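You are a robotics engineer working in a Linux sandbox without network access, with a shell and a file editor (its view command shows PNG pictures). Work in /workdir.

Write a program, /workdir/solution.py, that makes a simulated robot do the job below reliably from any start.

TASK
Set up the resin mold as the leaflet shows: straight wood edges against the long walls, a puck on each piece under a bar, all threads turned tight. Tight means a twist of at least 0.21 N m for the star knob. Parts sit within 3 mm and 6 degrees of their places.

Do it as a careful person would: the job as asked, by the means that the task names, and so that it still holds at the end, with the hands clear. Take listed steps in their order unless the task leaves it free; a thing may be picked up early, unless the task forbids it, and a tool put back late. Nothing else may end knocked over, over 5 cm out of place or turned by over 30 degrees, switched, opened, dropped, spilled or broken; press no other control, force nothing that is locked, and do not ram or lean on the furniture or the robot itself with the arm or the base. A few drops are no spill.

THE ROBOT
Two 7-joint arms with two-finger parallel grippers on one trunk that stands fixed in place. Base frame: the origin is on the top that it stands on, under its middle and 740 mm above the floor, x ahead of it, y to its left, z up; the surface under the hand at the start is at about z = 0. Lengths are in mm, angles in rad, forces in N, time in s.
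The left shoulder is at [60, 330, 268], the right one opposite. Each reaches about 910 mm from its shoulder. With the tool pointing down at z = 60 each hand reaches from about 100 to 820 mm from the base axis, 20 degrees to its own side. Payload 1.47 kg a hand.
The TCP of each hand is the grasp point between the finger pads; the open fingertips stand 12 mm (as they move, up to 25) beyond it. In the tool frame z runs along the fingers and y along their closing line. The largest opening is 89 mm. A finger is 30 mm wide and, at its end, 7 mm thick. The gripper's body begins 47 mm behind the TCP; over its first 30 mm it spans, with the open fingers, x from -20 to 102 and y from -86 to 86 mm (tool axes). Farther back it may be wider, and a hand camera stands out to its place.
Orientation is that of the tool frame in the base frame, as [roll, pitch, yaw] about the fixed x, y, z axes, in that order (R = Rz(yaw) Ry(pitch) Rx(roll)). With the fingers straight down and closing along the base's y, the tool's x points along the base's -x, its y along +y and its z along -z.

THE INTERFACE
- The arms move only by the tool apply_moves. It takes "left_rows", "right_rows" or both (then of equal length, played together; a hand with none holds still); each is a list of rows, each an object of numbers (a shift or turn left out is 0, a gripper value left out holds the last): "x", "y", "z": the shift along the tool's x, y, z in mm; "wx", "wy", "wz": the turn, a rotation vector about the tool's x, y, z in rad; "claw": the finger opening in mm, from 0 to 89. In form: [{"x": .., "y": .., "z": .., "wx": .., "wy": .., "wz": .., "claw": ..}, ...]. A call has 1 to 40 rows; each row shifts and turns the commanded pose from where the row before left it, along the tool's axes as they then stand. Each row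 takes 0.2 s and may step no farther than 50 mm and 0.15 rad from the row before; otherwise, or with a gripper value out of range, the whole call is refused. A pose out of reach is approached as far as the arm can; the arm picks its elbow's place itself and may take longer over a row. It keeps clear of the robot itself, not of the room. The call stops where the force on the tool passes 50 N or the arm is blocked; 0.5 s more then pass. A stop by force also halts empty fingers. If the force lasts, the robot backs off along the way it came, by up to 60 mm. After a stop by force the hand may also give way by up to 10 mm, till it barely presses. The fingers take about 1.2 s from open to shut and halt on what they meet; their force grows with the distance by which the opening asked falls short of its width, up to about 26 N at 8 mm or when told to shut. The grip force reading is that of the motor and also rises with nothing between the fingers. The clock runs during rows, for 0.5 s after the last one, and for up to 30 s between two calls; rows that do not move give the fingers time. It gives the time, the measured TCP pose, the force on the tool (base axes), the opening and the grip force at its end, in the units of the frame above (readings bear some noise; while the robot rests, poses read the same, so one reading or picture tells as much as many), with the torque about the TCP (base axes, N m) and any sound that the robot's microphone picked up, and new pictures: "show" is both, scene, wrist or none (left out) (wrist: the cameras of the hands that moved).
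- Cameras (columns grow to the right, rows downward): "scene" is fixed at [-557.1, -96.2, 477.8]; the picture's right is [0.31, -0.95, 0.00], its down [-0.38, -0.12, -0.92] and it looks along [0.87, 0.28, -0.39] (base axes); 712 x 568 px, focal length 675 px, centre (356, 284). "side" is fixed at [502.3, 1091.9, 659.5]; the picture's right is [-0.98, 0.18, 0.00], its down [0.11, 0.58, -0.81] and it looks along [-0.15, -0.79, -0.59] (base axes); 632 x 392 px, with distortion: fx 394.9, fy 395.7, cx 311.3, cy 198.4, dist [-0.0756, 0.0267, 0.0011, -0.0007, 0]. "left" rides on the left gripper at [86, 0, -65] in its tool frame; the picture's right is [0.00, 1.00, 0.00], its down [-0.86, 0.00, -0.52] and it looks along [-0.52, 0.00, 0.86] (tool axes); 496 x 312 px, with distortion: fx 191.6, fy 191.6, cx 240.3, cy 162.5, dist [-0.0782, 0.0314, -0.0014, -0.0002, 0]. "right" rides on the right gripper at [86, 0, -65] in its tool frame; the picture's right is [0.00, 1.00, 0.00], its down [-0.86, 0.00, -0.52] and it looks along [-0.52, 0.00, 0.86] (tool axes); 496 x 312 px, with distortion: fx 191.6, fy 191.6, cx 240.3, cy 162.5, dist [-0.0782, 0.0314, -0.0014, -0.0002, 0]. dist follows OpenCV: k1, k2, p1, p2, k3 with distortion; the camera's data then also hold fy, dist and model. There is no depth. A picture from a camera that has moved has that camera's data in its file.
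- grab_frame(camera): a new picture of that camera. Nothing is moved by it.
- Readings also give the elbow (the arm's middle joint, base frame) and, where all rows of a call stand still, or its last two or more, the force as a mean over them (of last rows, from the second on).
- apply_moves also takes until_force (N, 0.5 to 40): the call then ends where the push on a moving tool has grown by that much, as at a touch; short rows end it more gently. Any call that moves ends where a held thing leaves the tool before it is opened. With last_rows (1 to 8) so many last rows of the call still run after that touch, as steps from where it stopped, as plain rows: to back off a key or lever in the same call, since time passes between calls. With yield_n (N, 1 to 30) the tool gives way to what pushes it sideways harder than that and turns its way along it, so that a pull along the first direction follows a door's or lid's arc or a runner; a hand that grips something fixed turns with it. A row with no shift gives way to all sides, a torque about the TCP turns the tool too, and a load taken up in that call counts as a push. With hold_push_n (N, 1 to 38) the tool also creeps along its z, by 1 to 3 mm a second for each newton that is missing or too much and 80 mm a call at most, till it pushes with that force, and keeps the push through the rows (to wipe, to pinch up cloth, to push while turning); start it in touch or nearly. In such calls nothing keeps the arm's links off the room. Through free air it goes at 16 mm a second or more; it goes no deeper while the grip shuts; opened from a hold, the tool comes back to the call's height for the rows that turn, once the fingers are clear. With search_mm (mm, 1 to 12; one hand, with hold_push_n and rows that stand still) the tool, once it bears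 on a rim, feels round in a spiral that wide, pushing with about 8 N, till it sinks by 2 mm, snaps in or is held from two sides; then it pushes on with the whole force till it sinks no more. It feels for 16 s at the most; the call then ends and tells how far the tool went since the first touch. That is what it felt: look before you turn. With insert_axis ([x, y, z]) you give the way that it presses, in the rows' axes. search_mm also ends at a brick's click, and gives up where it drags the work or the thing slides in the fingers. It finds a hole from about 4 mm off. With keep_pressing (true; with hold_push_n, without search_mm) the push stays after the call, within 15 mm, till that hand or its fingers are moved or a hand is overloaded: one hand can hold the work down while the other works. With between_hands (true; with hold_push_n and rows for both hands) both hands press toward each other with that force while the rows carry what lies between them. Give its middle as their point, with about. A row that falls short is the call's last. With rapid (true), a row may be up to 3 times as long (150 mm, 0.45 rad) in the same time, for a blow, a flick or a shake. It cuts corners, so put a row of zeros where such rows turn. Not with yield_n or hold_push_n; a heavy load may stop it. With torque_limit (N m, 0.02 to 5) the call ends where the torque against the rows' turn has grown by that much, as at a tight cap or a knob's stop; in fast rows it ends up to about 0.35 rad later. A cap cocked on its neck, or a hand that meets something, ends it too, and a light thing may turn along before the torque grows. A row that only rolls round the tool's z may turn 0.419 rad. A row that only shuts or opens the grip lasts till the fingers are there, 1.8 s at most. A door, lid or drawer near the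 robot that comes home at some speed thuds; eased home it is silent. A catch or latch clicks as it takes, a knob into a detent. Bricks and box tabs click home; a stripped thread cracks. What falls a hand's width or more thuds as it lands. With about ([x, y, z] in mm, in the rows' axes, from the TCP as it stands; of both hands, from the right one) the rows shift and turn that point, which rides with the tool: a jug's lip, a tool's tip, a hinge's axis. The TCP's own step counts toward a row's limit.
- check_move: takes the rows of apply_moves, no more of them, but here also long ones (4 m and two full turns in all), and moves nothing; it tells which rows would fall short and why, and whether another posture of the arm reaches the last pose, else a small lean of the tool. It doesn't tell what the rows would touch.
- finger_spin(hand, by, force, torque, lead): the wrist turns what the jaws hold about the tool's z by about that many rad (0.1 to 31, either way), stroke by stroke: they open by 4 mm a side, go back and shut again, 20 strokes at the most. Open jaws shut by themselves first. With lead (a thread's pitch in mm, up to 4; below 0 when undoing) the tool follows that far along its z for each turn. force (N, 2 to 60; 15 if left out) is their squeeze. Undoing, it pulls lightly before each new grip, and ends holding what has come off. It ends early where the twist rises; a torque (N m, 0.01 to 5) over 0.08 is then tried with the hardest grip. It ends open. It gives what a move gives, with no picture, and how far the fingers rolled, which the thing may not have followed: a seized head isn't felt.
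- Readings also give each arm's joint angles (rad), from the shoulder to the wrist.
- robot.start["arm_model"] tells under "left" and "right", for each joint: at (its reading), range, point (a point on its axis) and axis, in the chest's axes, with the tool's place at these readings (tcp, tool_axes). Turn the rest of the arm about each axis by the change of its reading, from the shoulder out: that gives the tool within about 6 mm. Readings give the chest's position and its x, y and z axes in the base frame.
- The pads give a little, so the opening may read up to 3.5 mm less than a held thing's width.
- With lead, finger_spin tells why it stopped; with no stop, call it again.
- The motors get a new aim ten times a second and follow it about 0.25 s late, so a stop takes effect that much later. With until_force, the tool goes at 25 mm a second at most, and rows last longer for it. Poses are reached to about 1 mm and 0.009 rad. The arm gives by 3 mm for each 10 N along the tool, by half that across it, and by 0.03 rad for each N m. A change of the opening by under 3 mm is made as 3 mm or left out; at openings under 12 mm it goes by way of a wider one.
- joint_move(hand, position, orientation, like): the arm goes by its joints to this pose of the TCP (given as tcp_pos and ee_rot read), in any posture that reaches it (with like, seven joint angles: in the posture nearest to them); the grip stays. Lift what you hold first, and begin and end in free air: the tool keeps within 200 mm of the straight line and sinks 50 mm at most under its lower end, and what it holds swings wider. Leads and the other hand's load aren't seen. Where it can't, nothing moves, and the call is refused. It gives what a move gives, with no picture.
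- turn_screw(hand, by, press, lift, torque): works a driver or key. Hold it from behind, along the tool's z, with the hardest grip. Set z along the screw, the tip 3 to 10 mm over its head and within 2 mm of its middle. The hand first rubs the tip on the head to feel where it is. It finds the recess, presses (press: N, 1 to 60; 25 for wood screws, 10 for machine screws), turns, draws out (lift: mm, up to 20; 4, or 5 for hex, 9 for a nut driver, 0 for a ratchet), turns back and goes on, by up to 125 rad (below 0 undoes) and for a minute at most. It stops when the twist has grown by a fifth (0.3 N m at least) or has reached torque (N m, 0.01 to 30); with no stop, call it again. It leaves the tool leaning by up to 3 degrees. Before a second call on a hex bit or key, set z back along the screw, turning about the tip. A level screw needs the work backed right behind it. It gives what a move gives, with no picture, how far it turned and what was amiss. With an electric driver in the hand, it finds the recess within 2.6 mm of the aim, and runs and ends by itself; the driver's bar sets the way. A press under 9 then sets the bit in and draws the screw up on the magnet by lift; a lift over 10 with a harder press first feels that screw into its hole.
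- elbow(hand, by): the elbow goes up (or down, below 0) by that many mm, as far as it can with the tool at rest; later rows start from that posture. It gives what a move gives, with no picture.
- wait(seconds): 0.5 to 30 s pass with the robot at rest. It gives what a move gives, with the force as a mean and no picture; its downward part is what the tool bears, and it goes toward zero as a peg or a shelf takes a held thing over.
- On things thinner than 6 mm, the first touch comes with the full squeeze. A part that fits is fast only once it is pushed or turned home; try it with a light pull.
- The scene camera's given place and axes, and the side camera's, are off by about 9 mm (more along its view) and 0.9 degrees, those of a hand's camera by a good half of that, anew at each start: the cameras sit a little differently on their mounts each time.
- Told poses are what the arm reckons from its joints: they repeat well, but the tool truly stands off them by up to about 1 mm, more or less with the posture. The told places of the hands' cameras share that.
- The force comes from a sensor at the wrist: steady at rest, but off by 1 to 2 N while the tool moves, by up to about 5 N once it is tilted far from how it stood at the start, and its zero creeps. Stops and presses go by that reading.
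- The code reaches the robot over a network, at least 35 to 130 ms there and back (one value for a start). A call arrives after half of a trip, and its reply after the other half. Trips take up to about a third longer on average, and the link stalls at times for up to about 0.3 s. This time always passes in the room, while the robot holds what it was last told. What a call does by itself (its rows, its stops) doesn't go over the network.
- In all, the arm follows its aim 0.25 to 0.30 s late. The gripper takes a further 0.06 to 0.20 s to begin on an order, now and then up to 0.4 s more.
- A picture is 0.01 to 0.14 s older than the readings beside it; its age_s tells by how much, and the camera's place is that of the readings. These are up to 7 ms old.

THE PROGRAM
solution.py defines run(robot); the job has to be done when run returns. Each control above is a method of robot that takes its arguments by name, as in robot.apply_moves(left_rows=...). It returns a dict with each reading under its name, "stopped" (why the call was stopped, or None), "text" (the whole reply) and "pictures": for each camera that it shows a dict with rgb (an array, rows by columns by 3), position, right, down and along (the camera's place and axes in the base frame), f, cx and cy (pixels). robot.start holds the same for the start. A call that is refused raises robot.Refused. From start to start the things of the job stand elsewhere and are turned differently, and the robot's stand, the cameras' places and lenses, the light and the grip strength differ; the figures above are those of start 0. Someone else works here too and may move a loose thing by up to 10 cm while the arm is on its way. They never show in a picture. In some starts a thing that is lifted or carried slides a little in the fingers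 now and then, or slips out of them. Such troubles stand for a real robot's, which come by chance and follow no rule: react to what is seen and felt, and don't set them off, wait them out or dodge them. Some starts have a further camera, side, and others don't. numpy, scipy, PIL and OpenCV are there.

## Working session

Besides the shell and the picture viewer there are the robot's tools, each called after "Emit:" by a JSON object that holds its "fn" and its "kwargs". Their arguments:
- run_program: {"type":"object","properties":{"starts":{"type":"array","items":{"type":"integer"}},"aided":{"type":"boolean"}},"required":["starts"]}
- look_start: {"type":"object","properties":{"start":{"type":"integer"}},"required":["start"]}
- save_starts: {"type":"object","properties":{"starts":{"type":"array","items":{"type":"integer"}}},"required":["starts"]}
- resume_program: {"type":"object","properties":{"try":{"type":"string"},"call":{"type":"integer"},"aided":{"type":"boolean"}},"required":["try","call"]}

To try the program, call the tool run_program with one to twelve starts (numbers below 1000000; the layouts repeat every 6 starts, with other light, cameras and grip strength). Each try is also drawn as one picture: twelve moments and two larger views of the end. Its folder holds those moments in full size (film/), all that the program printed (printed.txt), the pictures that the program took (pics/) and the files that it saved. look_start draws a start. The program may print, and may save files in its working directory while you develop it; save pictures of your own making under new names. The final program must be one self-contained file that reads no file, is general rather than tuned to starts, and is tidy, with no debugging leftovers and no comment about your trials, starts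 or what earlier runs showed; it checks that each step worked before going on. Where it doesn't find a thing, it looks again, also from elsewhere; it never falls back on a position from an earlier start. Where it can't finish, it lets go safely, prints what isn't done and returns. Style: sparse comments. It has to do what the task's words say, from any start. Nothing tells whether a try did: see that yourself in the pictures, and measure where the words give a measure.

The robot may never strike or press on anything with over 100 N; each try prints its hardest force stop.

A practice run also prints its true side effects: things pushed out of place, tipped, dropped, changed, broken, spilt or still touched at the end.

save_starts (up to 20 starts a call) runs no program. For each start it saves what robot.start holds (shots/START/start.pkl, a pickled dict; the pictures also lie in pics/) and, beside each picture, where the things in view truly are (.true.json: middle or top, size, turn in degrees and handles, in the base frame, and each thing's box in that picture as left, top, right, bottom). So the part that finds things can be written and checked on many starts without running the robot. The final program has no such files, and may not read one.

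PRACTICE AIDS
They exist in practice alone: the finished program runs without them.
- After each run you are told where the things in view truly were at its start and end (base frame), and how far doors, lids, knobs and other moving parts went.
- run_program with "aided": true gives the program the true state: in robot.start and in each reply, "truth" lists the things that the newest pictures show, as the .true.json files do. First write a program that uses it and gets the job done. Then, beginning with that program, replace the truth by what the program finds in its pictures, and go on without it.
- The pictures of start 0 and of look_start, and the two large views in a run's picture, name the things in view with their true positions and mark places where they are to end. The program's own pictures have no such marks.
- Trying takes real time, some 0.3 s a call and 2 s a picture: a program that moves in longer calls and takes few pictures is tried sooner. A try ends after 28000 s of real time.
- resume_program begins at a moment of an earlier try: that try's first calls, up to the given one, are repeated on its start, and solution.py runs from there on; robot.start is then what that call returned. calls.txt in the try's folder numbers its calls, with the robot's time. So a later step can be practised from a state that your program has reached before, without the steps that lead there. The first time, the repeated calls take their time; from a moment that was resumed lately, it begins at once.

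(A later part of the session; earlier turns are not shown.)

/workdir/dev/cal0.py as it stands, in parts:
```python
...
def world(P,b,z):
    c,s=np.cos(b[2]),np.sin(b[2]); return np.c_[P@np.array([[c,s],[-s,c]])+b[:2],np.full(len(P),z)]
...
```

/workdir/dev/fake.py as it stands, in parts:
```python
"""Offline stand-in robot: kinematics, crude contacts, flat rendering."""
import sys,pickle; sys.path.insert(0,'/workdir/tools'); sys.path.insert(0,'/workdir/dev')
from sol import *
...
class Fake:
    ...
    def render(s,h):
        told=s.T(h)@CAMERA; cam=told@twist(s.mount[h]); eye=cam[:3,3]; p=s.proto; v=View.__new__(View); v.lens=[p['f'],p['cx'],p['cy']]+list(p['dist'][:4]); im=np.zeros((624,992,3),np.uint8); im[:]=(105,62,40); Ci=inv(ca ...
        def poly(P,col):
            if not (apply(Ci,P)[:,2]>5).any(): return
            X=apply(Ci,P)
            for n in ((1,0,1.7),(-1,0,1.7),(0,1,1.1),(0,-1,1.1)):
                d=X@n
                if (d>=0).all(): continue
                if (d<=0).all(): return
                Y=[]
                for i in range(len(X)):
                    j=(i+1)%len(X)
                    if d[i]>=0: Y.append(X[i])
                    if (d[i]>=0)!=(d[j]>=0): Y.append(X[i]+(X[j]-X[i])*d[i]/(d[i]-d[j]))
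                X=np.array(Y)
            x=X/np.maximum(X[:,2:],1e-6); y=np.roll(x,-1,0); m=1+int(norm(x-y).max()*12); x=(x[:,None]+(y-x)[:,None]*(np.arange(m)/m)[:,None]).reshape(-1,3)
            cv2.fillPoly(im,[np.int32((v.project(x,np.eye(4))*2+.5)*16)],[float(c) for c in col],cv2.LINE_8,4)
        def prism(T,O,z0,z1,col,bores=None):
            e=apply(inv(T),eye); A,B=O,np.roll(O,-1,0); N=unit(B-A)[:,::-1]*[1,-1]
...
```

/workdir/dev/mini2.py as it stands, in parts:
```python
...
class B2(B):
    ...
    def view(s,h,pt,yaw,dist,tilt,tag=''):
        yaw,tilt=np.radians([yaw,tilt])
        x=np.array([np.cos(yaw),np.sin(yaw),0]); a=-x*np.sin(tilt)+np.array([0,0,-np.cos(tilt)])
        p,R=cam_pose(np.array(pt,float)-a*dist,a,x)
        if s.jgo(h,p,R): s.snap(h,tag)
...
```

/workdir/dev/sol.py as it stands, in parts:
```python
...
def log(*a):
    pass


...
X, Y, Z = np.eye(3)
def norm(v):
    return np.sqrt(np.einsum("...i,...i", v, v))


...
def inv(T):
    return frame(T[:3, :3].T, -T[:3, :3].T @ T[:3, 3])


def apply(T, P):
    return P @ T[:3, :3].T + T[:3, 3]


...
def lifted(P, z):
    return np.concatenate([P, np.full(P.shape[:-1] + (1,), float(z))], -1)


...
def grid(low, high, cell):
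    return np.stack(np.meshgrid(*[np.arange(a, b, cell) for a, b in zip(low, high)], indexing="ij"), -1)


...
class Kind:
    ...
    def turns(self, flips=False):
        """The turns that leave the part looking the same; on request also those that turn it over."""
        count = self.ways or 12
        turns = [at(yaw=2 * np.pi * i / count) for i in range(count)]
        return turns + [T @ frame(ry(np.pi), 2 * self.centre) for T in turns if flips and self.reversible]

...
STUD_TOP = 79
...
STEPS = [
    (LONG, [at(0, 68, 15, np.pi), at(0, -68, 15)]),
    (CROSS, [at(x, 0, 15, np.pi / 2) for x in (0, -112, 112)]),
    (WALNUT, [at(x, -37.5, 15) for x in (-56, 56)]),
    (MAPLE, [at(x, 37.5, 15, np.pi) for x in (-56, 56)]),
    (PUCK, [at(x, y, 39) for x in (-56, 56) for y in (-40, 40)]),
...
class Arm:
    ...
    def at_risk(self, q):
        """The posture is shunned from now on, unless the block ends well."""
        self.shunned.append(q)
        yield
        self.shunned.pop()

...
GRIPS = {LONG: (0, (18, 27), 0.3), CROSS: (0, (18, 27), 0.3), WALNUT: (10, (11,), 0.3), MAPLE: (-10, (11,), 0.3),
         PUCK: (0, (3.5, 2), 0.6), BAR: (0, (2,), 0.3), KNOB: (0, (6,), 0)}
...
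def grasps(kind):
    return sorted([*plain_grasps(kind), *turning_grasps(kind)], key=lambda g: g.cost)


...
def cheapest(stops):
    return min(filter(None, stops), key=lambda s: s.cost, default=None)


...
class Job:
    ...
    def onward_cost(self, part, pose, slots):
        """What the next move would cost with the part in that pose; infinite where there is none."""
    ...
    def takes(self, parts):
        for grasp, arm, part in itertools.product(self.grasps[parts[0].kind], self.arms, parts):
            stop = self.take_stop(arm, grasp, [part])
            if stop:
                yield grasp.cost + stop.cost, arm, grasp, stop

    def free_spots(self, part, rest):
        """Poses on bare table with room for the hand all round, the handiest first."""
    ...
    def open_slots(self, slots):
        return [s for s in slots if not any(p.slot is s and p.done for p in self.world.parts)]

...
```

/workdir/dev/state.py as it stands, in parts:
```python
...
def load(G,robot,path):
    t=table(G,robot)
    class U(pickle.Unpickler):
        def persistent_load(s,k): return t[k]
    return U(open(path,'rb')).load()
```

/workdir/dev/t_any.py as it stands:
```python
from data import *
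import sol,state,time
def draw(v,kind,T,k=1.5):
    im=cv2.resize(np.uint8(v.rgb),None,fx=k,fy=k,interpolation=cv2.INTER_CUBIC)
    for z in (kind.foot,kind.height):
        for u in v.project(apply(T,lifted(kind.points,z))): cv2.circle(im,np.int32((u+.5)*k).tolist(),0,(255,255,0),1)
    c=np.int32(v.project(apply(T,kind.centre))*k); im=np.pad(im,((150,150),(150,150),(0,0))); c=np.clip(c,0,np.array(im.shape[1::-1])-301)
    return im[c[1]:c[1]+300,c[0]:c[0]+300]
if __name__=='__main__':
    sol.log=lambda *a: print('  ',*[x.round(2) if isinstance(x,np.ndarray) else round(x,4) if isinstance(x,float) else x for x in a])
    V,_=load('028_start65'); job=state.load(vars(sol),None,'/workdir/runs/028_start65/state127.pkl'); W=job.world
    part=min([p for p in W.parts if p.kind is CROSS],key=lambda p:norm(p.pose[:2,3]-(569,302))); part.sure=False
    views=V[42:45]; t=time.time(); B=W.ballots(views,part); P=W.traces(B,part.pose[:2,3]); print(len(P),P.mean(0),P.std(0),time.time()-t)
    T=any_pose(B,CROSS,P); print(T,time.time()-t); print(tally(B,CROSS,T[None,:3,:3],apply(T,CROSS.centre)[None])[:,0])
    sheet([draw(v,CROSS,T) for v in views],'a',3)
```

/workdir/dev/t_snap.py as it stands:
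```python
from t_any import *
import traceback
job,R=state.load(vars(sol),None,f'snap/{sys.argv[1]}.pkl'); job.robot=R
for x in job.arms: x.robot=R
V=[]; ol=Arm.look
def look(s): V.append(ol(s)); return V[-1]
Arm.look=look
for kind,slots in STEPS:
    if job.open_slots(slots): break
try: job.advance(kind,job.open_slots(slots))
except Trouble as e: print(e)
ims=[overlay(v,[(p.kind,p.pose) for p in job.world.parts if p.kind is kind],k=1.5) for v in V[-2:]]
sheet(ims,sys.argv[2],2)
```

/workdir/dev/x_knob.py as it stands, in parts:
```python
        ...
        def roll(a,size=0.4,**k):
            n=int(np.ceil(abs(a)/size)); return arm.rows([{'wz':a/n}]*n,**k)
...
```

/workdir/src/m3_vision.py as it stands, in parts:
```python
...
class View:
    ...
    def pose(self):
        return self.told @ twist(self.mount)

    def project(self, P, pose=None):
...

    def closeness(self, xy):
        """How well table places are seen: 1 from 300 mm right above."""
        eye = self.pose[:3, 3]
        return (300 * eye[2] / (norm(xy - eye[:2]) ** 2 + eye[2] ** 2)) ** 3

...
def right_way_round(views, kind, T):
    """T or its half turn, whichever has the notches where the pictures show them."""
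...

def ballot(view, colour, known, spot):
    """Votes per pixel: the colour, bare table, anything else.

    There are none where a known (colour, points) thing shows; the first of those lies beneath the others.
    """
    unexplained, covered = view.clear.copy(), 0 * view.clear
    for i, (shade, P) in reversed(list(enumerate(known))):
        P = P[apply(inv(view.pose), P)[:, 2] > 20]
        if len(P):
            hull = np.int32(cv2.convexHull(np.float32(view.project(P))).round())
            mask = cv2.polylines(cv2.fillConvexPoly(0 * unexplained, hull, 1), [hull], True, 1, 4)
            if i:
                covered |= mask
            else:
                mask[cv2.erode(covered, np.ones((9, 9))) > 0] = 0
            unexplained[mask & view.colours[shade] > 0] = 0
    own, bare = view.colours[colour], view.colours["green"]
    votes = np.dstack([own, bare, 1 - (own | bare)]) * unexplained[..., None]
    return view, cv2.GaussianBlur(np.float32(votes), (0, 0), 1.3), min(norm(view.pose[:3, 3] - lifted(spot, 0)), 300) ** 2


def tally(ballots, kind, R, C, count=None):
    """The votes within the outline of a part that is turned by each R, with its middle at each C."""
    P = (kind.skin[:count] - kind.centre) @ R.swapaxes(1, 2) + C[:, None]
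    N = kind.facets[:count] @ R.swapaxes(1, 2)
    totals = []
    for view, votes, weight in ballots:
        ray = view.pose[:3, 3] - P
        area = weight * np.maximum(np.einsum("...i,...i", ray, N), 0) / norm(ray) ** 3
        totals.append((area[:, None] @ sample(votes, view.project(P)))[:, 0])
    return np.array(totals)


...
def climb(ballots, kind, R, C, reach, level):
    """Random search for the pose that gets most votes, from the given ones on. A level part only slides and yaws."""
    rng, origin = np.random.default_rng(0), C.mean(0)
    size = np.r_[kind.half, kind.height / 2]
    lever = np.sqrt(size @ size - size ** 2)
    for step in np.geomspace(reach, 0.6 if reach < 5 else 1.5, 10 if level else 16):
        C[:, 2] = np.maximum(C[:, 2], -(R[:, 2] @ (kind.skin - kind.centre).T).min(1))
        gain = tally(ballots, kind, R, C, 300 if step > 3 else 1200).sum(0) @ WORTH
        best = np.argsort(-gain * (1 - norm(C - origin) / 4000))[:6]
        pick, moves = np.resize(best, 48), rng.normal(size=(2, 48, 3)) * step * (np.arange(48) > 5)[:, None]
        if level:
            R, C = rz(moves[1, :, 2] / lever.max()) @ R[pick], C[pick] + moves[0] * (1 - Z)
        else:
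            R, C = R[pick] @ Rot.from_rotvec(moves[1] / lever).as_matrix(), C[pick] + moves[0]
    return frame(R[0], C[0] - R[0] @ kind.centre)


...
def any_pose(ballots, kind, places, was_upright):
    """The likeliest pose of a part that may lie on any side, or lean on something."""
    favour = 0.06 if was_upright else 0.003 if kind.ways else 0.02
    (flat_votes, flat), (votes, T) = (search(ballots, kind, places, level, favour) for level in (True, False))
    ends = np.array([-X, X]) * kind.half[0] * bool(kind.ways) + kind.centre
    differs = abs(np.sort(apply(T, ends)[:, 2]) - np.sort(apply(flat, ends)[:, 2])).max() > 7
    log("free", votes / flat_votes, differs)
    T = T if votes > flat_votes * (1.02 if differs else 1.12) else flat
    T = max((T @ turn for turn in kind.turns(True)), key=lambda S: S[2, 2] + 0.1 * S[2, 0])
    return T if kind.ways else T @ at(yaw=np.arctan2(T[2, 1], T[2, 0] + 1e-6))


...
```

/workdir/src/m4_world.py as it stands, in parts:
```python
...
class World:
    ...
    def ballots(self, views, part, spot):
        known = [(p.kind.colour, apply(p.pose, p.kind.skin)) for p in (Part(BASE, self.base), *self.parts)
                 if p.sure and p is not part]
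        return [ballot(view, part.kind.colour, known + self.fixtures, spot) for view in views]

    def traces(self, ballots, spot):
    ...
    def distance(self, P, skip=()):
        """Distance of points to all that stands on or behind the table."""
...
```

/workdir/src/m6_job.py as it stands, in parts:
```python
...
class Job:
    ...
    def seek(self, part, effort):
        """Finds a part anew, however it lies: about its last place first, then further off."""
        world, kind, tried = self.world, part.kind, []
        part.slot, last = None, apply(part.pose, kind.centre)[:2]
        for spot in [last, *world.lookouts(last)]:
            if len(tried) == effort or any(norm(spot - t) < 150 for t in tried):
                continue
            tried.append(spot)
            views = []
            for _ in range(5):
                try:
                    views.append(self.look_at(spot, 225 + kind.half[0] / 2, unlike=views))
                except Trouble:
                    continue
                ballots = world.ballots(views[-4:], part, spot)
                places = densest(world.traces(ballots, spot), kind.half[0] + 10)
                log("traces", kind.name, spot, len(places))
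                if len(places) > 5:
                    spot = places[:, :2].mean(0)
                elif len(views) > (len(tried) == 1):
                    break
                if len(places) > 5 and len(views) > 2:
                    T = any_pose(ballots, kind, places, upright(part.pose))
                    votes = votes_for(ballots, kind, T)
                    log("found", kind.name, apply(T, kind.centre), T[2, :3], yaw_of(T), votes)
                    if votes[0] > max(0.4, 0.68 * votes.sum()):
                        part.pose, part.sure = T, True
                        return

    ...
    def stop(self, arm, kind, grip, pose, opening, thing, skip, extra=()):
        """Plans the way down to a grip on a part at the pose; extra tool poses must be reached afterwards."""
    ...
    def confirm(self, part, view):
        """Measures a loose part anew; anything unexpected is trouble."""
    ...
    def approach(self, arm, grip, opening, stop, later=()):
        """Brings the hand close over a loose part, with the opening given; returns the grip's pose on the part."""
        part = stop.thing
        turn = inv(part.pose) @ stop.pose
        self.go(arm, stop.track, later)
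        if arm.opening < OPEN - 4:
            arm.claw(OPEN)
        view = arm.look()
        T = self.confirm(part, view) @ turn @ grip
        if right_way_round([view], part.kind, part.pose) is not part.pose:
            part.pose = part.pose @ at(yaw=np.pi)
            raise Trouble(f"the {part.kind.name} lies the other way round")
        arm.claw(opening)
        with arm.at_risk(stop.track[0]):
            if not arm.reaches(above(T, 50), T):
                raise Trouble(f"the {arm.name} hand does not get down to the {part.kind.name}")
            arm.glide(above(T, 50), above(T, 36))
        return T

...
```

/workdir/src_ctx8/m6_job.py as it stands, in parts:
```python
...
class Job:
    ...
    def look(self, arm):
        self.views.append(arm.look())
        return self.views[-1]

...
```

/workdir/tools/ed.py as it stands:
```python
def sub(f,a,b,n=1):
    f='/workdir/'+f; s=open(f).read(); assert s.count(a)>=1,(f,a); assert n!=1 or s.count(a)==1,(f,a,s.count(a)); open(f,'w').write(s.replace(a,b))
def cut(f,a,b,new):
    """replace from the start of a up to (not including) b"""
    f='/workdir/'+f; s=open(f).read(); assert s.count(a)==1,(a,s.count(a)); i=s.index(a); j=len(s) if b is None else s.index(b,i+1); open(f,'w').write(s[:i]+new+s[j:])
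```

View /workdir/view/a.png

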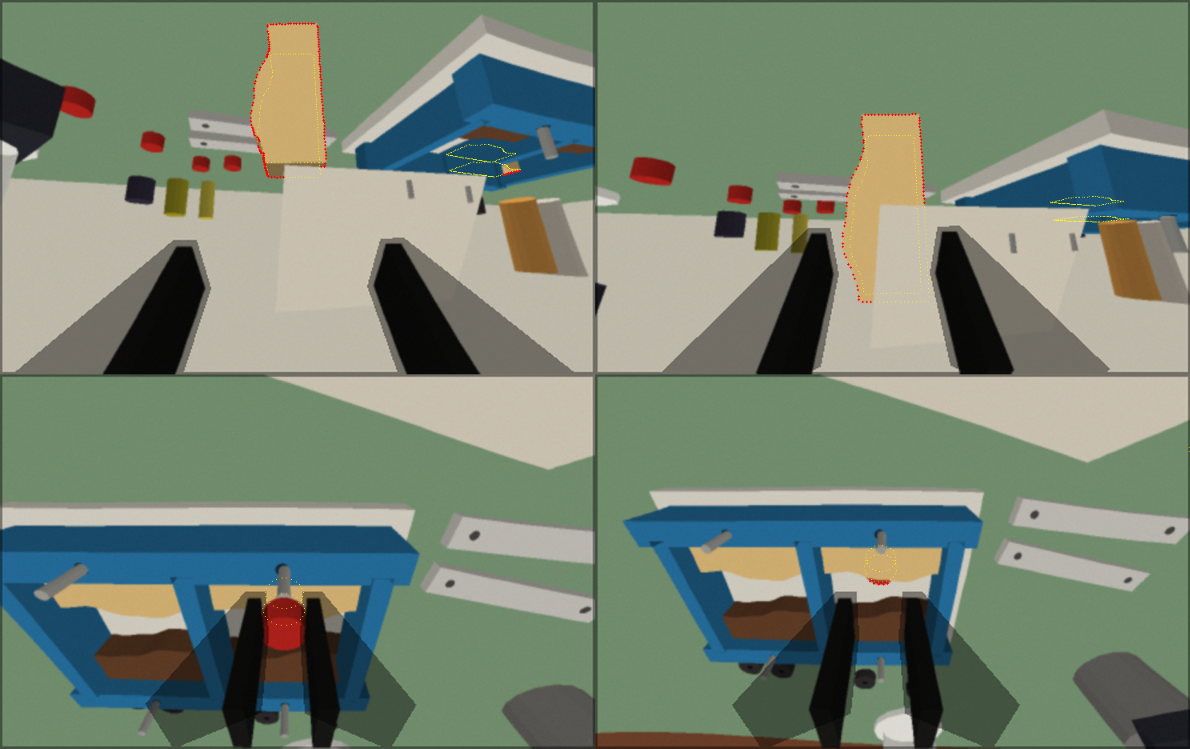

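```bash
cd /workdir && cat > /tmp/e4.py <<'EOF'
import sys; sys.path.insert(0,'/workdir/tools')
from ed import *
f='dev/fake.py'
sub(f,'''            cv2.fillPoly(im,[np.int32((v.project(x,np.eye(4))*2+.5)*16)],[float(c) for c in col],cv2.LINE_8,4)
''','''            u=v.project(x,np.eye(4))*2+.5; lo=np.clip(u.min(0).astype(int)-1,0,(992,624)); hi=np.clip(u.max(0).astype(int)+2,0,(992,624))
            if (hi<=lo).any(): return
            m=np.zeros((hi-lo)[::-1],np.uint8); cv2.fillPoly(m,[np.int32((u-lo)*16)],1,cv2.LINE_8,4); X=apply(Ci,P); n=np.cross(X,np.roll(X,-1,0)).sum(0)
            roi=np.s_[lo[1]:hi[1],lo[0]:hi[0]]; w=np.minimum(s.rays[roi]@np.float32(n/(n@X[0]+1e-9)),1/max(X[:,2].min(),1)); m=(m>0)&(w>zb[roi]*.9995); zb[roi][m]=w[m]; im[roi][m]=col
''')
sub(f,'''        def poly(P,col):''','''        zb=np.zeros((624,992),np.float32)
        if not hasattr(Fake,'rays'):
            g=(grid((0,0),(992,624),1).transpose(1,0,2)-.5)/2; r=cv2.undistortPointsIter(g.reshape(-1,1,2),np.array([[p['f'],0,p['cx']],[0,p['f'],p['cy']],[0,0,1]]),np.array(p['dist'],float),None,None,(3,30,1e-6)); Fake.rays=np.float32(lifted(r.reshape(624,992,2),1))
        def poly(P,col):''')
f='src/m3_vision.py'
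cut(f,'def ballot(','def tally(','''def ballot(view, colour, table, known, spot):
    """Votes per pixel over the table: the colour, bare table, anything else.

    There are none where a known (colour, points) thing shows; the first of those lies beneath the others.
    """
    masks = [view.silhouette(P) for _, P in known]
    masks[0][cv2.erode(reduce(np.maximum, masks[1:]), np.ones((9, 9))) > 0] = 0
    explained = reduce(np.maximum, [mask & view.colours[shade] for mask, (shade, _) in zip(masks, known)])
    own, bare = view.colours[colour], view.colours["green"]
    votes = np.dstack([own, bare, 1 - (own | bare)]) * (view.clear & view.silhouette(table) > explained)[..., None]
    return view, cv2.GaussianBlur(np.float32(votes), (0, 0), 1.3), min(norm(view.pose[:3, 3] - lifted(spot, 0)), 300) ** 2


''')
sub(f,'''    def closeness(self, xy):''','''    def silhouette(self, P):
        mask, P = 0 * self.clear, P[apply(inv(self.pose), P)[:, 2] > 20]
        if len(P):
            hull = np.int32(cv2.convexHull(np.float32(self.project(P))).round())
            cv2.polylines(cv2.fillConvexPoly(mask, hull, 1), [hull], True, 1, 4)
        return mask

    def closeness(self, xy):''')
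sub(f,'''        C[:, 2] = np.maximum(C[:, 2], -(R[:, 2] @ (kind.skin - kind.centre).T).min(1))
''','''        lowest = -(R[:, 2] @ (kind.skin - kind.centre).T).min(1)
        C[:, 2] = C[:, 2].clip(lowest, lowest + STUD_TOP)
''')
sub(f,'log("free", votes / flat_votes, differs)','log("free", votes, flat_votes, differs)')
f='src/m4_world.py'
sub(f,'''        return [ballot(view, part.kind.colour, known + self.fixtures, spot) for view in views]
''','''        table = lifted(self.cells[self.inset > 0], 0)
        return [ballot(view, part.kind.colour, table, known + self.fixtures, spot) for view in views]

    def bears(self, part, T):
        """Tells whether a part in that pose would rest on something."""
        P = apply(T, part.kind.skin)
        return min(P[:, 2].min(), self.distance(P, (part,)).min()) < 6
''')
f='src/m6_job.py'
sub(f,'''                    if votes[0] > max(0.4, 0.68 * votes.sum()):
                        part.pose, part.sure = T, True
''','''                    if votes[0] > max(0.4, 0.68 * votes.sum()) and world.bears(part, T):
                        part.pose, part.sure = right_way_round(views, kind, T), True
''')
sub(f,'''        view = arm.look()
        T = self.confirm(part, view) @ turn @ grip
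''','''        view = arm.look()
        with arm.at_risk(stop.track[0]):
            T = self.confirm(part, view) @ turn @ grip
''')
EOF
python /tmp/e4.py && python tools/build.py && cd dev && rm -f snap/* && (OMP_NUM_THREADS=1 timeout 570 python -u p3.py -d0.3 0 1 > a.log 2>&1 & OMP_NUM_THREADS=1 timeout 570 python -u p3.py -d0.3 2 3 > b.log 2>&1; wait; cat a.log b.log | grep -v '^  found\|slipped' | cut -c1-75,150-250)
```

```text
2062 lines
  DROP long wall [0. 1. 0.] [540. 440.  10.] 0.67 68
  long wall left [553.0, 424.0] -> [507.0, 530.0] spot 0.7 2.8 1.8 [1.8, -0 1.0, 0.0] [1.0, 0.0, 0.0] [-0.7, -0.7, 0.0] [6.8, 19.4, 20.0]
  long wall left [508.0, 529.0] -> [400.0, 460.0] spot 1.3 2.3 2.2 [0.5, -0, 0.0, 0.0] [0.0, 0.0, 1.0] [-0.7, 0.0, -0.7] [14.6, 0.0, 35.1]
  DROP cross wall [0. 0. 1.] [309.  71.  20.] -0.71 179
  push plan 3.9181454234790207 right [139.1, 280.8] [-67.0, -71.5] [1.4, 0.
  walnut piece right [83.0, 221.0] -> [100.0, 160.0] spot 1.4 3.0 3.8 [0.8,, 0.0, 1.0] [0.0, 0.0, 1.0] [-0.3, 0.0, -0.9] [18.1, -0.3, 38.3]
  DROP walnut piece [0. 1. 0.] [ 89. 153.  20.] 0.59 271
  walnut piece right [82.0, 163.0] -> [60.0, 124.0] spot 0.3 3.0 3.7 [1.0, .0, 0.0] [1.0, 0.0, 0.0] [-0.7, -0.7, 0.0] [7.5, 9.5, 12.0]
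  walnut piece right [59.0, 124.0] -> [70.0, 130.0] spot 0.5 2.6 2.1 [1.2, .0, 0.0] [0.0, 0.0, 1.0] [-0.7, 0.0, -0.7] [6.8, -0.3, 29.3]
  maple piece right [89.0, -43.0] -> [160.0, 70.0] spot 3.4 1.5 2.3 [1.1, 0, 1.0] [0.0, 0.0, 1.0] [0.3, -0.0, -0.9] [-42.1, -0.2, 38.3]
  DROP maple piece [ 0.  0. -1.] [116. -64.  12.] -2.03 383
  maple piece right [116.0, -65.0] -> [190.0, 82.0] spot 3.2 2.0 3.5 [1.9, , -0.0, -1.0] [-1.0, -0.0, -0.0] [0.7, 0.0, 0.7] [-28.6, -0.1, -10.3]
  maple piece left [190.0, 82.0] -> [160.0, 100.0] spot 0.5 2.6 2.9 [1.3, 0.0, -0.0, -0.0] [0.0, 0.0, 1.0] [0.7, 0.0, -0.7] [-6.8, -0.1, 29.3]
  misfit 2.2930769112086304
  DROP puck [0. 0. 1.] [ 302. -136.    8.] 2.94 534
  DROP star knob [1. 0. 0.] [270. 261.  14.] 0.0 634
  DROP star knob [0. 0. 1.] [262. 218.  10.] 2.88 659
  trouble no hand can bring a star knob to its place 766
  star knob right [269.0, 213.0] -> [240.0, 40.0] spot 3.3 4.5 1.5 [1.4, 0., -0.0, -1.0] [1.0, 0.0, 0.0] [-0.9, 0.0, 0.5] [16.1, 0.0, -7.2]
  star knob left [240.0, 40.0] -> [250.0, 40.0] spot 2.1 2.3 4.8 [0.7, 0.3, 0.0] [0.0, 0.0, 1.0] [-0.9, 0.0, -0.5] [16.1, 0.0, 27.2]
  trouble the star knob did not get tight 871
  trouble the star knob did not get tight 921
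  trouble the star knob did not get tight 971
  trouble the star knob did not get tight 1021
  trouble the star knob did not get tight 1071
  trouble the star knob did not get tight 1120
  trouble the star knob did not get tight 1170
  trouble the star knob did not get tight 1220
  trouble the star knob did not get tight 1271
  trouble the star knob did not get tight 1321
  trouble the star knob did not get tight 1371
  trouble the star knob did not get tight 1420
  trouble the star knob did not get tight 1470
  trouble the star knob did not get tight 1520
  trouble the star knob did not get tight 1571
  trouble the star knob did not get tight 1621
  trouble the star knob did not get tight 1673
TROUBLE a star knob could not be fitted
0 t 5152 calls 1673 pics 259 cpu 302 bad 3 hits {('world', 'rows', 'right'), 'star knob'): (798, np.float64(0.8318965841674512)), ('world', 'rows', 'left'): (807, np.float64(-1
  DROP cross wall [0. 1. 0.] [634. 224.   6.] 0.13 110
  cross wall left [636.0, 204.0] -> [593.0, 230.0] spot 2.0 2.5 2.1 [-0.7, , 1.0, 0.0] [1.0, 0.0, 0.0] [-0.7, -0.7, 0.0] [6.8, 23.4, 20.0]
  cross wall left [628.0, 211.0] -> [580.0, 250.0] spot 0.3 2.9 1.8 [1.3, 00.0, 0.0] [0.0, 0.0, 1.0] [-0.7, 0.0, -0.7] [7.5, 0.0, 30.0]
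  DROP maple piece [0. 0. 1.] [469.  51.  12.] 1.25 290
  misfit 2.1667397494282112
  DROP puck [0. 0. 1.] [312. -29.   8.] -2.55 381
  misfit 2.2765233271799046
  misfit 1.8126493833094202
  puck left [136.0, -280.0] -> [190.0, 40.0] spot 6.5 2.4 1.5 [1.3, 0.6, 0.0] [0.0, 0.0, 1.0] [-0.3, 0.0, -0.9] [21.4, 0.0, 30.3]
  DROP puck [0. 0. 1.] [ 179. -264.    8.] 1.54 480
  DROP star knob [1. 0. 0.] [456.  44.  14.] 0.0 597
  trouble no hand can bring a star knob to its place 690
  star knob right [386.0, 45.0] -> [211.0, 15.0] spot 3.3 3.9 1.6 [1.9, 0.6 -0.0, -1.0] [1.0, 0.0, 0.0] [-0.9, 0.0, 0.5] [16.1, 0.0, -7.2]
  trouble the star knob was not gripped 711
  trouble no hand can bring a star knob to its place 724
  trouble no hand can bring a star knob to its place 754
  trouble no hand can bring a star knob to its place 766
  trouble no hand can bring a star knob to its place 778
  DROP long wall [0. 0. 1.] [465. 438.  20.] 0.52 79
  DROP walnut piece [0. 1. 0.] [236. 279.  20.] 0.1 175
  walnut piece right [234.0, 291.0] -> [100.0, 142.0] spot 4.3 4.6 4.3 [1.30, 1.0, 0.0] [1.0, 0.0, 0.0] [-0.3, -1.0, 0.0] [-9.4, 19.9, 12.0]
  walnut piece left [101.0, 142.0] -> [340.0, 520.0] spot 1.2 2.1 2.3 [1.4,.0, 0.0, 0.0] [0.0, 0.0, 1.0] [-0.9, 0.0, -0.5] [8.3, -0.3, 26.8]
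  DROP maple piece [ 0.  0. -1.] [228.  24.  12.] -2.43 309
  maple piece left [83.0, -69.0] -> [130.0, 100.0] spot 5.0 2.7 4.1 [0.8, 00.0, 1.0] [0.0, 0.0, 1.0] [0.7, 0.0, -0.7] [-50.1, -0.2, 38.5]
  DROP maple piece [ 0.  0. -1.] [164. 125.  12.] -1.12 334
  maple piece left [164.0, 125.0] -> [170.0, 94.0] spot 2.8 1.6 3.3 [1.0, 00, -0.0, -1.0] [1.0, 0.0, 0.0] [-0.5, 0.0, 0.9] [-9.9, -0.1, -5.9]
  maple piece right [170.0, 94.0] -> [130.0, 100.0] spot 2.8 1.8 2.2 [1.1,  0.0, 0.0] [0.0, 0.0, 1.0] [-0.9, 0.0, -0.5] [-6.4, -0.1, 26.8]
  push plan -6.834892182464541 right [228.2, 24.2] [-74.1, -64.1] [1.2, -0.
  push plan -6.420214814412513 right [165.9, -29.7] [-28.7, -24.9] [1.0, -0
  maple piece left [148.0, -45.0] -> [170.0, 34.0] spot 0.5 2.7 2.5 [1.5, 0-0.0, -1.0] [-1.0, -0.0, -0.0] [0.7, 0.0, 0.7] [-6.8, -0.1, -5.3]
  maple piece right [170.0, 35.0] -> [160.0, 70.0] spot 1.2 5.0 3.8 [0.3, 1, -0.0, -0.0] [0.0, 0.0, 1.0] [0.9, 0.0, -0.5] [-8.3, -0.1, 26.8]
  DROP puck [0. 0. 1.] [402.  78.   8.] -1.1 533
  misfit 1.858193049990289
  star knob left [285.0, 366.0] -> [220.0, 70.0] spot 1.4 1.9 1.5 [-0.3, -0, 1.0] [0.0, 0.0, 1.0] [-0.3, 0.0, -0.9] [8.4, -0.0, 34.1]
  DROP star knob [0. 0. 1.] [211. 249.  10.] -1.59 812
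2 t 1892 calls 876 pics 204 cpu 260 bad 0 hits {('world', 'rows', 'right'):
  DROP cross wall [0. 0. 1.] [270. -68.  20.] 0.63 114
  misfit 1.9446675620991458
  DROP puck [1. 0. 0.] [337.   1.  12.] 0.0 302
  puck left [344.0, 4.0] -> [310.0, 40.0] spot 3.4 1.5 2.4 [1.2, 0.2, -0.1,0] [0.0, 0.0, 1.0] [-0.9, 0.0, -0.5] [18.4, 0.0, 27.3]
  misfit 1.8704872235027152
  DROP puck [0. 0. 1.] [ 640. -200.    8.] 2.43 396
  misfit 2.3459471056930714
  DROP puck [0. 0. 1.] [ 792. -343.    8.] 2.84 455
  DROP clamp bar [0. 0. 1.] [ 657. -188.    5.] -0.67 496
  DROP star knob [ 0.  0. -1.] [465. -37.  10.] -0.36 592
  trouble no hand can bring a star knob to its place 710
  trouble no hand can bring a star knob to its place 722
  trouble no hand can bring a star knob to its place 734
  trouble no hand can bring a star knob to its place 746
  trouble no hand can bring a star knob to its place 758
  trouble no hand can bring a star knob to its place 770
  trouble no hand can bring a star knob to its place 782
  trouble no hand can bring a star knob to its place 794
  trouble no hand can bring a star knob to its place 806
  trouble no hand can bring a star knob to its place 818
  trouble no hand can bring a star knob to its place 830
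  trouble no hand can bring a star knob to its place 842
  trouble no hand can bring a star knob to its place 854
  trouble no hand can bring a star knob to its place 866
  trouble no hand can bring a star knob to its place 880
  trouble no hand can bring a star knob to its place 892
  trouble no hand can bring a star knob to its place 904
  trouble no hand can bring a star knob to its place 916
  trouble no hand can bring a star knob to its place 928
  trouble no hand can bring a star knob to its place 940
TROUBLE a star knob could not be fitted
3 t 1902 calls 940 pics 277 cpu 289 bad 1 hits {}
```

```bash
cd /workdir
cd dev; grep -n "star knob" a.log | cut -c1-170 | head -60; echo; grep -n "star knob" b.log | cut -c1-170 | head -24; grep hits a.log b.log
```

```text
27:  DROP star knob [1. 0. 0.] [270. 261.  14.] 0.0 634
28:  trouble the star knob slipped out 635
29:  found star knob [261.9, 259.2, 14.5] [1.0, 0.0, 0.0] 1.8353770292181484 [0.7, 0.2, 0.1]
30:  DROP star knob [0. 0. 1.] [262. 218.  10.] 2.88 659
31:  trouble the star knob slipped out 660
32:  found star knob [262.0, 216.0, 17.6] [0.4, -0.0, -0.9] 1.3906892885189102 [0.9, 0.1, 0.2]
33:  trouble no hand can bring a star knob to its place 766
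34:  found star knob [264.2, 216.0, 18.0] [0.6, 0.0, -0.8] 2.474028023944095 [0.7, 0.1, 0.1]
35:  found star knob [261.8, 259.3, 14.5] [1.0, 0.0, 0.0] 1.7996753663651721 [0.8, 0.2, 0.1]
36:  star knob right [269.0, 213.0] -> [240.0, 40.0] spot 3.3 4.5 1.5 [1.4, 0.8, -0.0, 1.5, -0.4, 1.1, 2.3] [1.3, 0.2, -0.0, 2.5, -1.1, 0.6, -0.9] [-0.0, -0.0, -1.0] [1.0
37:  star knob left [240.0, 40.0] -> [250.0, 40.0] spot 2.1 2.3 4.8 [0.7, 0.3, 0.1, 2.3, 0.4, 1.0, 0.5] [1.6, 0.6, -0.2, 2.0, -0.5, 1.4, 2.7] [1.0, 0.0, 0.0] [0.0, 0.0, 1
38:  trouble the star knob did not get tight 871
39:  trouble the star knob did not get tight 921
40:  trouble the star knob did not get tight 971
41:  trouble the star knob did not get tight 1021
42:  trouble the star knob did not get tight 1071
43:  trouble the star knob did not get tight 1120
44:  trouble the star knob did not get tight 1170
45:  trouble the star knob did not get tight 1220
46:  trouble the star knob did not get tight 1271
47:  trouble the star knob did not get tight 1321
48:  trouble the star knob did not get tight 1371
49:  trouble the star knob did not get tight 1420
50:  trouble the star knob did not get tight 1470
51:  trouble the star knob did not get tight 1520
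52:  trouble the star knob did not get tight 1571
53:  trouble the star knob did not get tight 1621
54:  trouble the star knob did not get tight 1673
55:TROUBLE a star knob could not be fitted
56:0 t 5152 calls 1673 pics 259 cpu 302 bad 3 hits {('world', 'rows', 'right'): (237, np.float64(-1.0), [291.0, 210.0, 47.0], np.float64(3.5)), ('askew', 'star knob'): (7
75:  DROP star knob [1. 0. 0.] [456.  44.  14.] 0.0 597
76:  trouble the star knob slipped out 598
77:  found star knob [455.4, 43.7, 14.5] [1.0, 0.0, 0.0] -1.2703619710963072 [0.8, 0.2, 0.1]
78:  trouble no hand can bring a star knob to its place 690
79:  found star knob [388.5, 49.6, 76.3] [0.5, -0.0, -0.8] 1.0164392455015316 [0.7, 0.0, 0.3]
80:  star knob right [386.0, 45.0] -> [211.0, 15.0] spot 3.3 3.9 1.6 [1.9, 0.6, -0.8, 2.0, -0.4, 1.0, 2.8] [1.7, 0.2, -0.3, 2.4, -0.6, 0.8, -0.7] [-0.0, -0.0, -1.0] [1.0,
81:  trouble the star knob was not gripped 711
82:  found star knob [455.6, 43.6, 14.5] [1.0, 0.0, 0.0] 0.0 [0.7, 0.2, 0.1]
83:  trouble no hand can bring a star knob to its place 724
84:  found star knob [455.6, 43.4, 14.5] [1.0, 0.0, 0.0] 0.0 [0.5, 0.2, 0.1]
85:  found star knob [455.6, 43.5, 14.5] [1.0, 0.0, 0.0] 0.0 [0.5, 0.2, 0.1]
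86:  found star knob [405.2, 55.2, 67.3] [0.1, -0.0, -1.0] 0.9609848723433309 [0.3, 0.0, 0.1]
87:  found star knob [448.0, 40.7, 14.5] [1.0, 0.0, 0.0] 1.896773618118907 [0.6, 0.2, 0.2]
88:  found star knob [447.9, 41.0, 14.5] [1.0, 0.0, 0.0] 1.867146853825211 [0.7, 0.1, 0.2]
89:  trouble no hand can bring a star knob to its place 754
90:  found star knob [447.9, 41.2, 14.5] [1.0, 0.0, 0.0] 1.8785450531217887 [0.6, 0.2, 0.1]
91:  trouble no hand can bring a star knob to its place 766
92:  found star knob [455.7, 43.5, 14.5] [1.0, 0.0, 0.0] 0.0 [0.7, 0.2, 0.1]
93:  trouble no hand can bring a star knob to its place 778

28:  star knob left [285.0, 366.0] -> [220.0, 70.0] spot 1.4 1.9 1.5 [-0.3, -0.1, 0.0, 2.8, 0.1, 0.8, 0.2] [0.9, 0.1, 0.0, 2.5, 0.2, 0.8, 0.3] [0.0, 0.0, 1.0] [0.0, 0.0, 
29:  DROP star knob [0. 0. 1.] [211. 249.  10.] -1.59 812
30:  trouble the star knob slipped out 813
31:  found star knob [210.9, 249.4, 10.0] [0.0, 0.0, 1.0] 0.35076991233479743 [0.9, 0.1, 0.1]
52:  DROP star knob [ 0.  0. -1.] [465. -37.  10.] -0.36 592
53:  trouble the star knob slipped out 593
54:  found star knob [464.6, -36.6, 10.0] [0.0, 0.0, -1.0] -1.5638518126369778 [0.7, 0.1, 0.1]
55:  trouble no hand can bring a star knob to its place 710
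56:  found star knob [464.6, -36.5, 10.0] [0.0, 0.0, -1.0] 1.2636792349668782 [0.7, 0.1, 0.1]
57:  trouble no hand can bring a star knob to its place 722
58:  found star knob [464.6, -36.4, 10.0] [0.0, 0.0, -1.0] -1.6201432284137378 [0.4, 0.1, 0.1]
59:  trouble no hand can bring a star knob to its place 734
60:  found star knob [464.7, -36.6, 10.0] [0.0, 0.0, -1.0] -1.3694692167548617 [0.7, 0.1, 0.1]
61:  trouble no hand can bring a star knob to its place 746
62:  found star knob [464.6, -36.4, 10.0] [0.0, 0.0, -1.0] 1.503507291236847 [0.4, 0.1, 0.1]
63:  trouble no hand can bring a star knob to its place 758
64:  found star knob [464.7, -36.5, 10.0] [0.0, 0.0, -1.0] -2.357602700315568 [0.7, 0.1, 0.1]
65:  trouble no hand can bring a star knob to its place 770
66:  found star knob [464.7, -36.5, 10.0] [0.0, 0.0, -1.0] 0.8353925010334694 [0.4, 0.1, 0.1]
67:  trouble no hand can bring a star knob to its place 782
68:  found star knob [464.7, -36.5, 10.0] [0.0, 0.0, -1.0] -1.373620759629782 [0.7, 0.1, 0.1]
69:  trouble no hand can bring a star knob to its place 794
70:  found star knob [464.8, -36.5, 10.0] [0.0, 0.0, -1.0] 0.9143456057893391 [0.4, 0.1, 0.1]
71:  trouble no hand can bring a star knob to its place 806
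a.log:0 t 5152 calls 1673 pics 259 cpu 302 bad 3 hits {('world', 'rows', 'right'): (237, np.float64(-1.0), [291.0, 210.0, 47.0], np.float64(3.5)), ('askew', 'star knob'): (798, np.float64(0.8318965841674512)), ('world', 'rows', 'left'): (807, np.float64(-1.2), [385.0, 40.0, 67.0], np.float64(25.0)), ('table', 'rows', 'left'): (815, np.float64(-2.1), [232.0, 46.0, 1.0], np.float64(3.5)), ('drop', 'star knob', 'left'): (816, np.float64(3.3079188724274395)), ('drop', 'clamp bar', 'left'): (912, np.float64(54.999997556003514)), ('world', 'joint', 'left'): (1223, np.float64(-12.4), [17.0, 45.0, 359.0], np.float64(44.0))}
b.log:2 t 1892 calls 876 pics 204 cpu 260 bad 0 hits {('world', 'rows', 'right'): (422, np.float64(-1.4), [267.0, 62.0, 20.0], np.float64(6.0))}
b.log:3 t 1902 calls 940 pics 277 cpu 289 bad 1 hits {}
```

```bash
cd /workdir/dev && ls snap | grep '^3_7' | head -3; cat > t_k.py <<'EOF'
from t_any import *
job,R=state.load(vars(sol),None,f'snap/{sys.argv[1]}.pkl'); job.robot=R
for x in job.arms: x.robot=R
job.grasps={k:grasps(k) for k in GRIPS}
for kind,slots in STEPS:
    if job.open_slots(slots): break
slots=job.open_slots(slots); parts=[p for p in job.world.parts if p.kind is kind and not p.done]; job.ways_in={}
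print(kind.name,[(p.pose[:3,3],p.pose[2,:3]) for p in parts],job.world.base[:2,3])
T=list(job.takes(parts)); print([(round(t[0],1),t[1].name,t[2].then) for t in T])
for c,arm,g,take in T[:3]:
    rest=kind.rest(g.then); S=job.free_spots(parts[0],rest); print(len(S))
    for s in S[:40:4]:
        l=cheapest(job.stop(arm,kind,g.pose,s@t@rest,g.opening,None,parts) for t in kind.turns()); print(s[:2,3],l and (round(l.cost,1),job.onward_cost(parts[0],l.pose,slots)))
EOF
OMP_NUM_THREADS=1 python t_k.py $(ls snap | grep '^3_7' | head -1 | sed 's/.pkl//')
```

```text
3_710.pkl
3_716.pkl
3_728.pkl
star knob [(array([464.602, -36.578,  20.   ]), array([ 0.,  0., -1.]))] [ 440.244 -155.264]
[]
```

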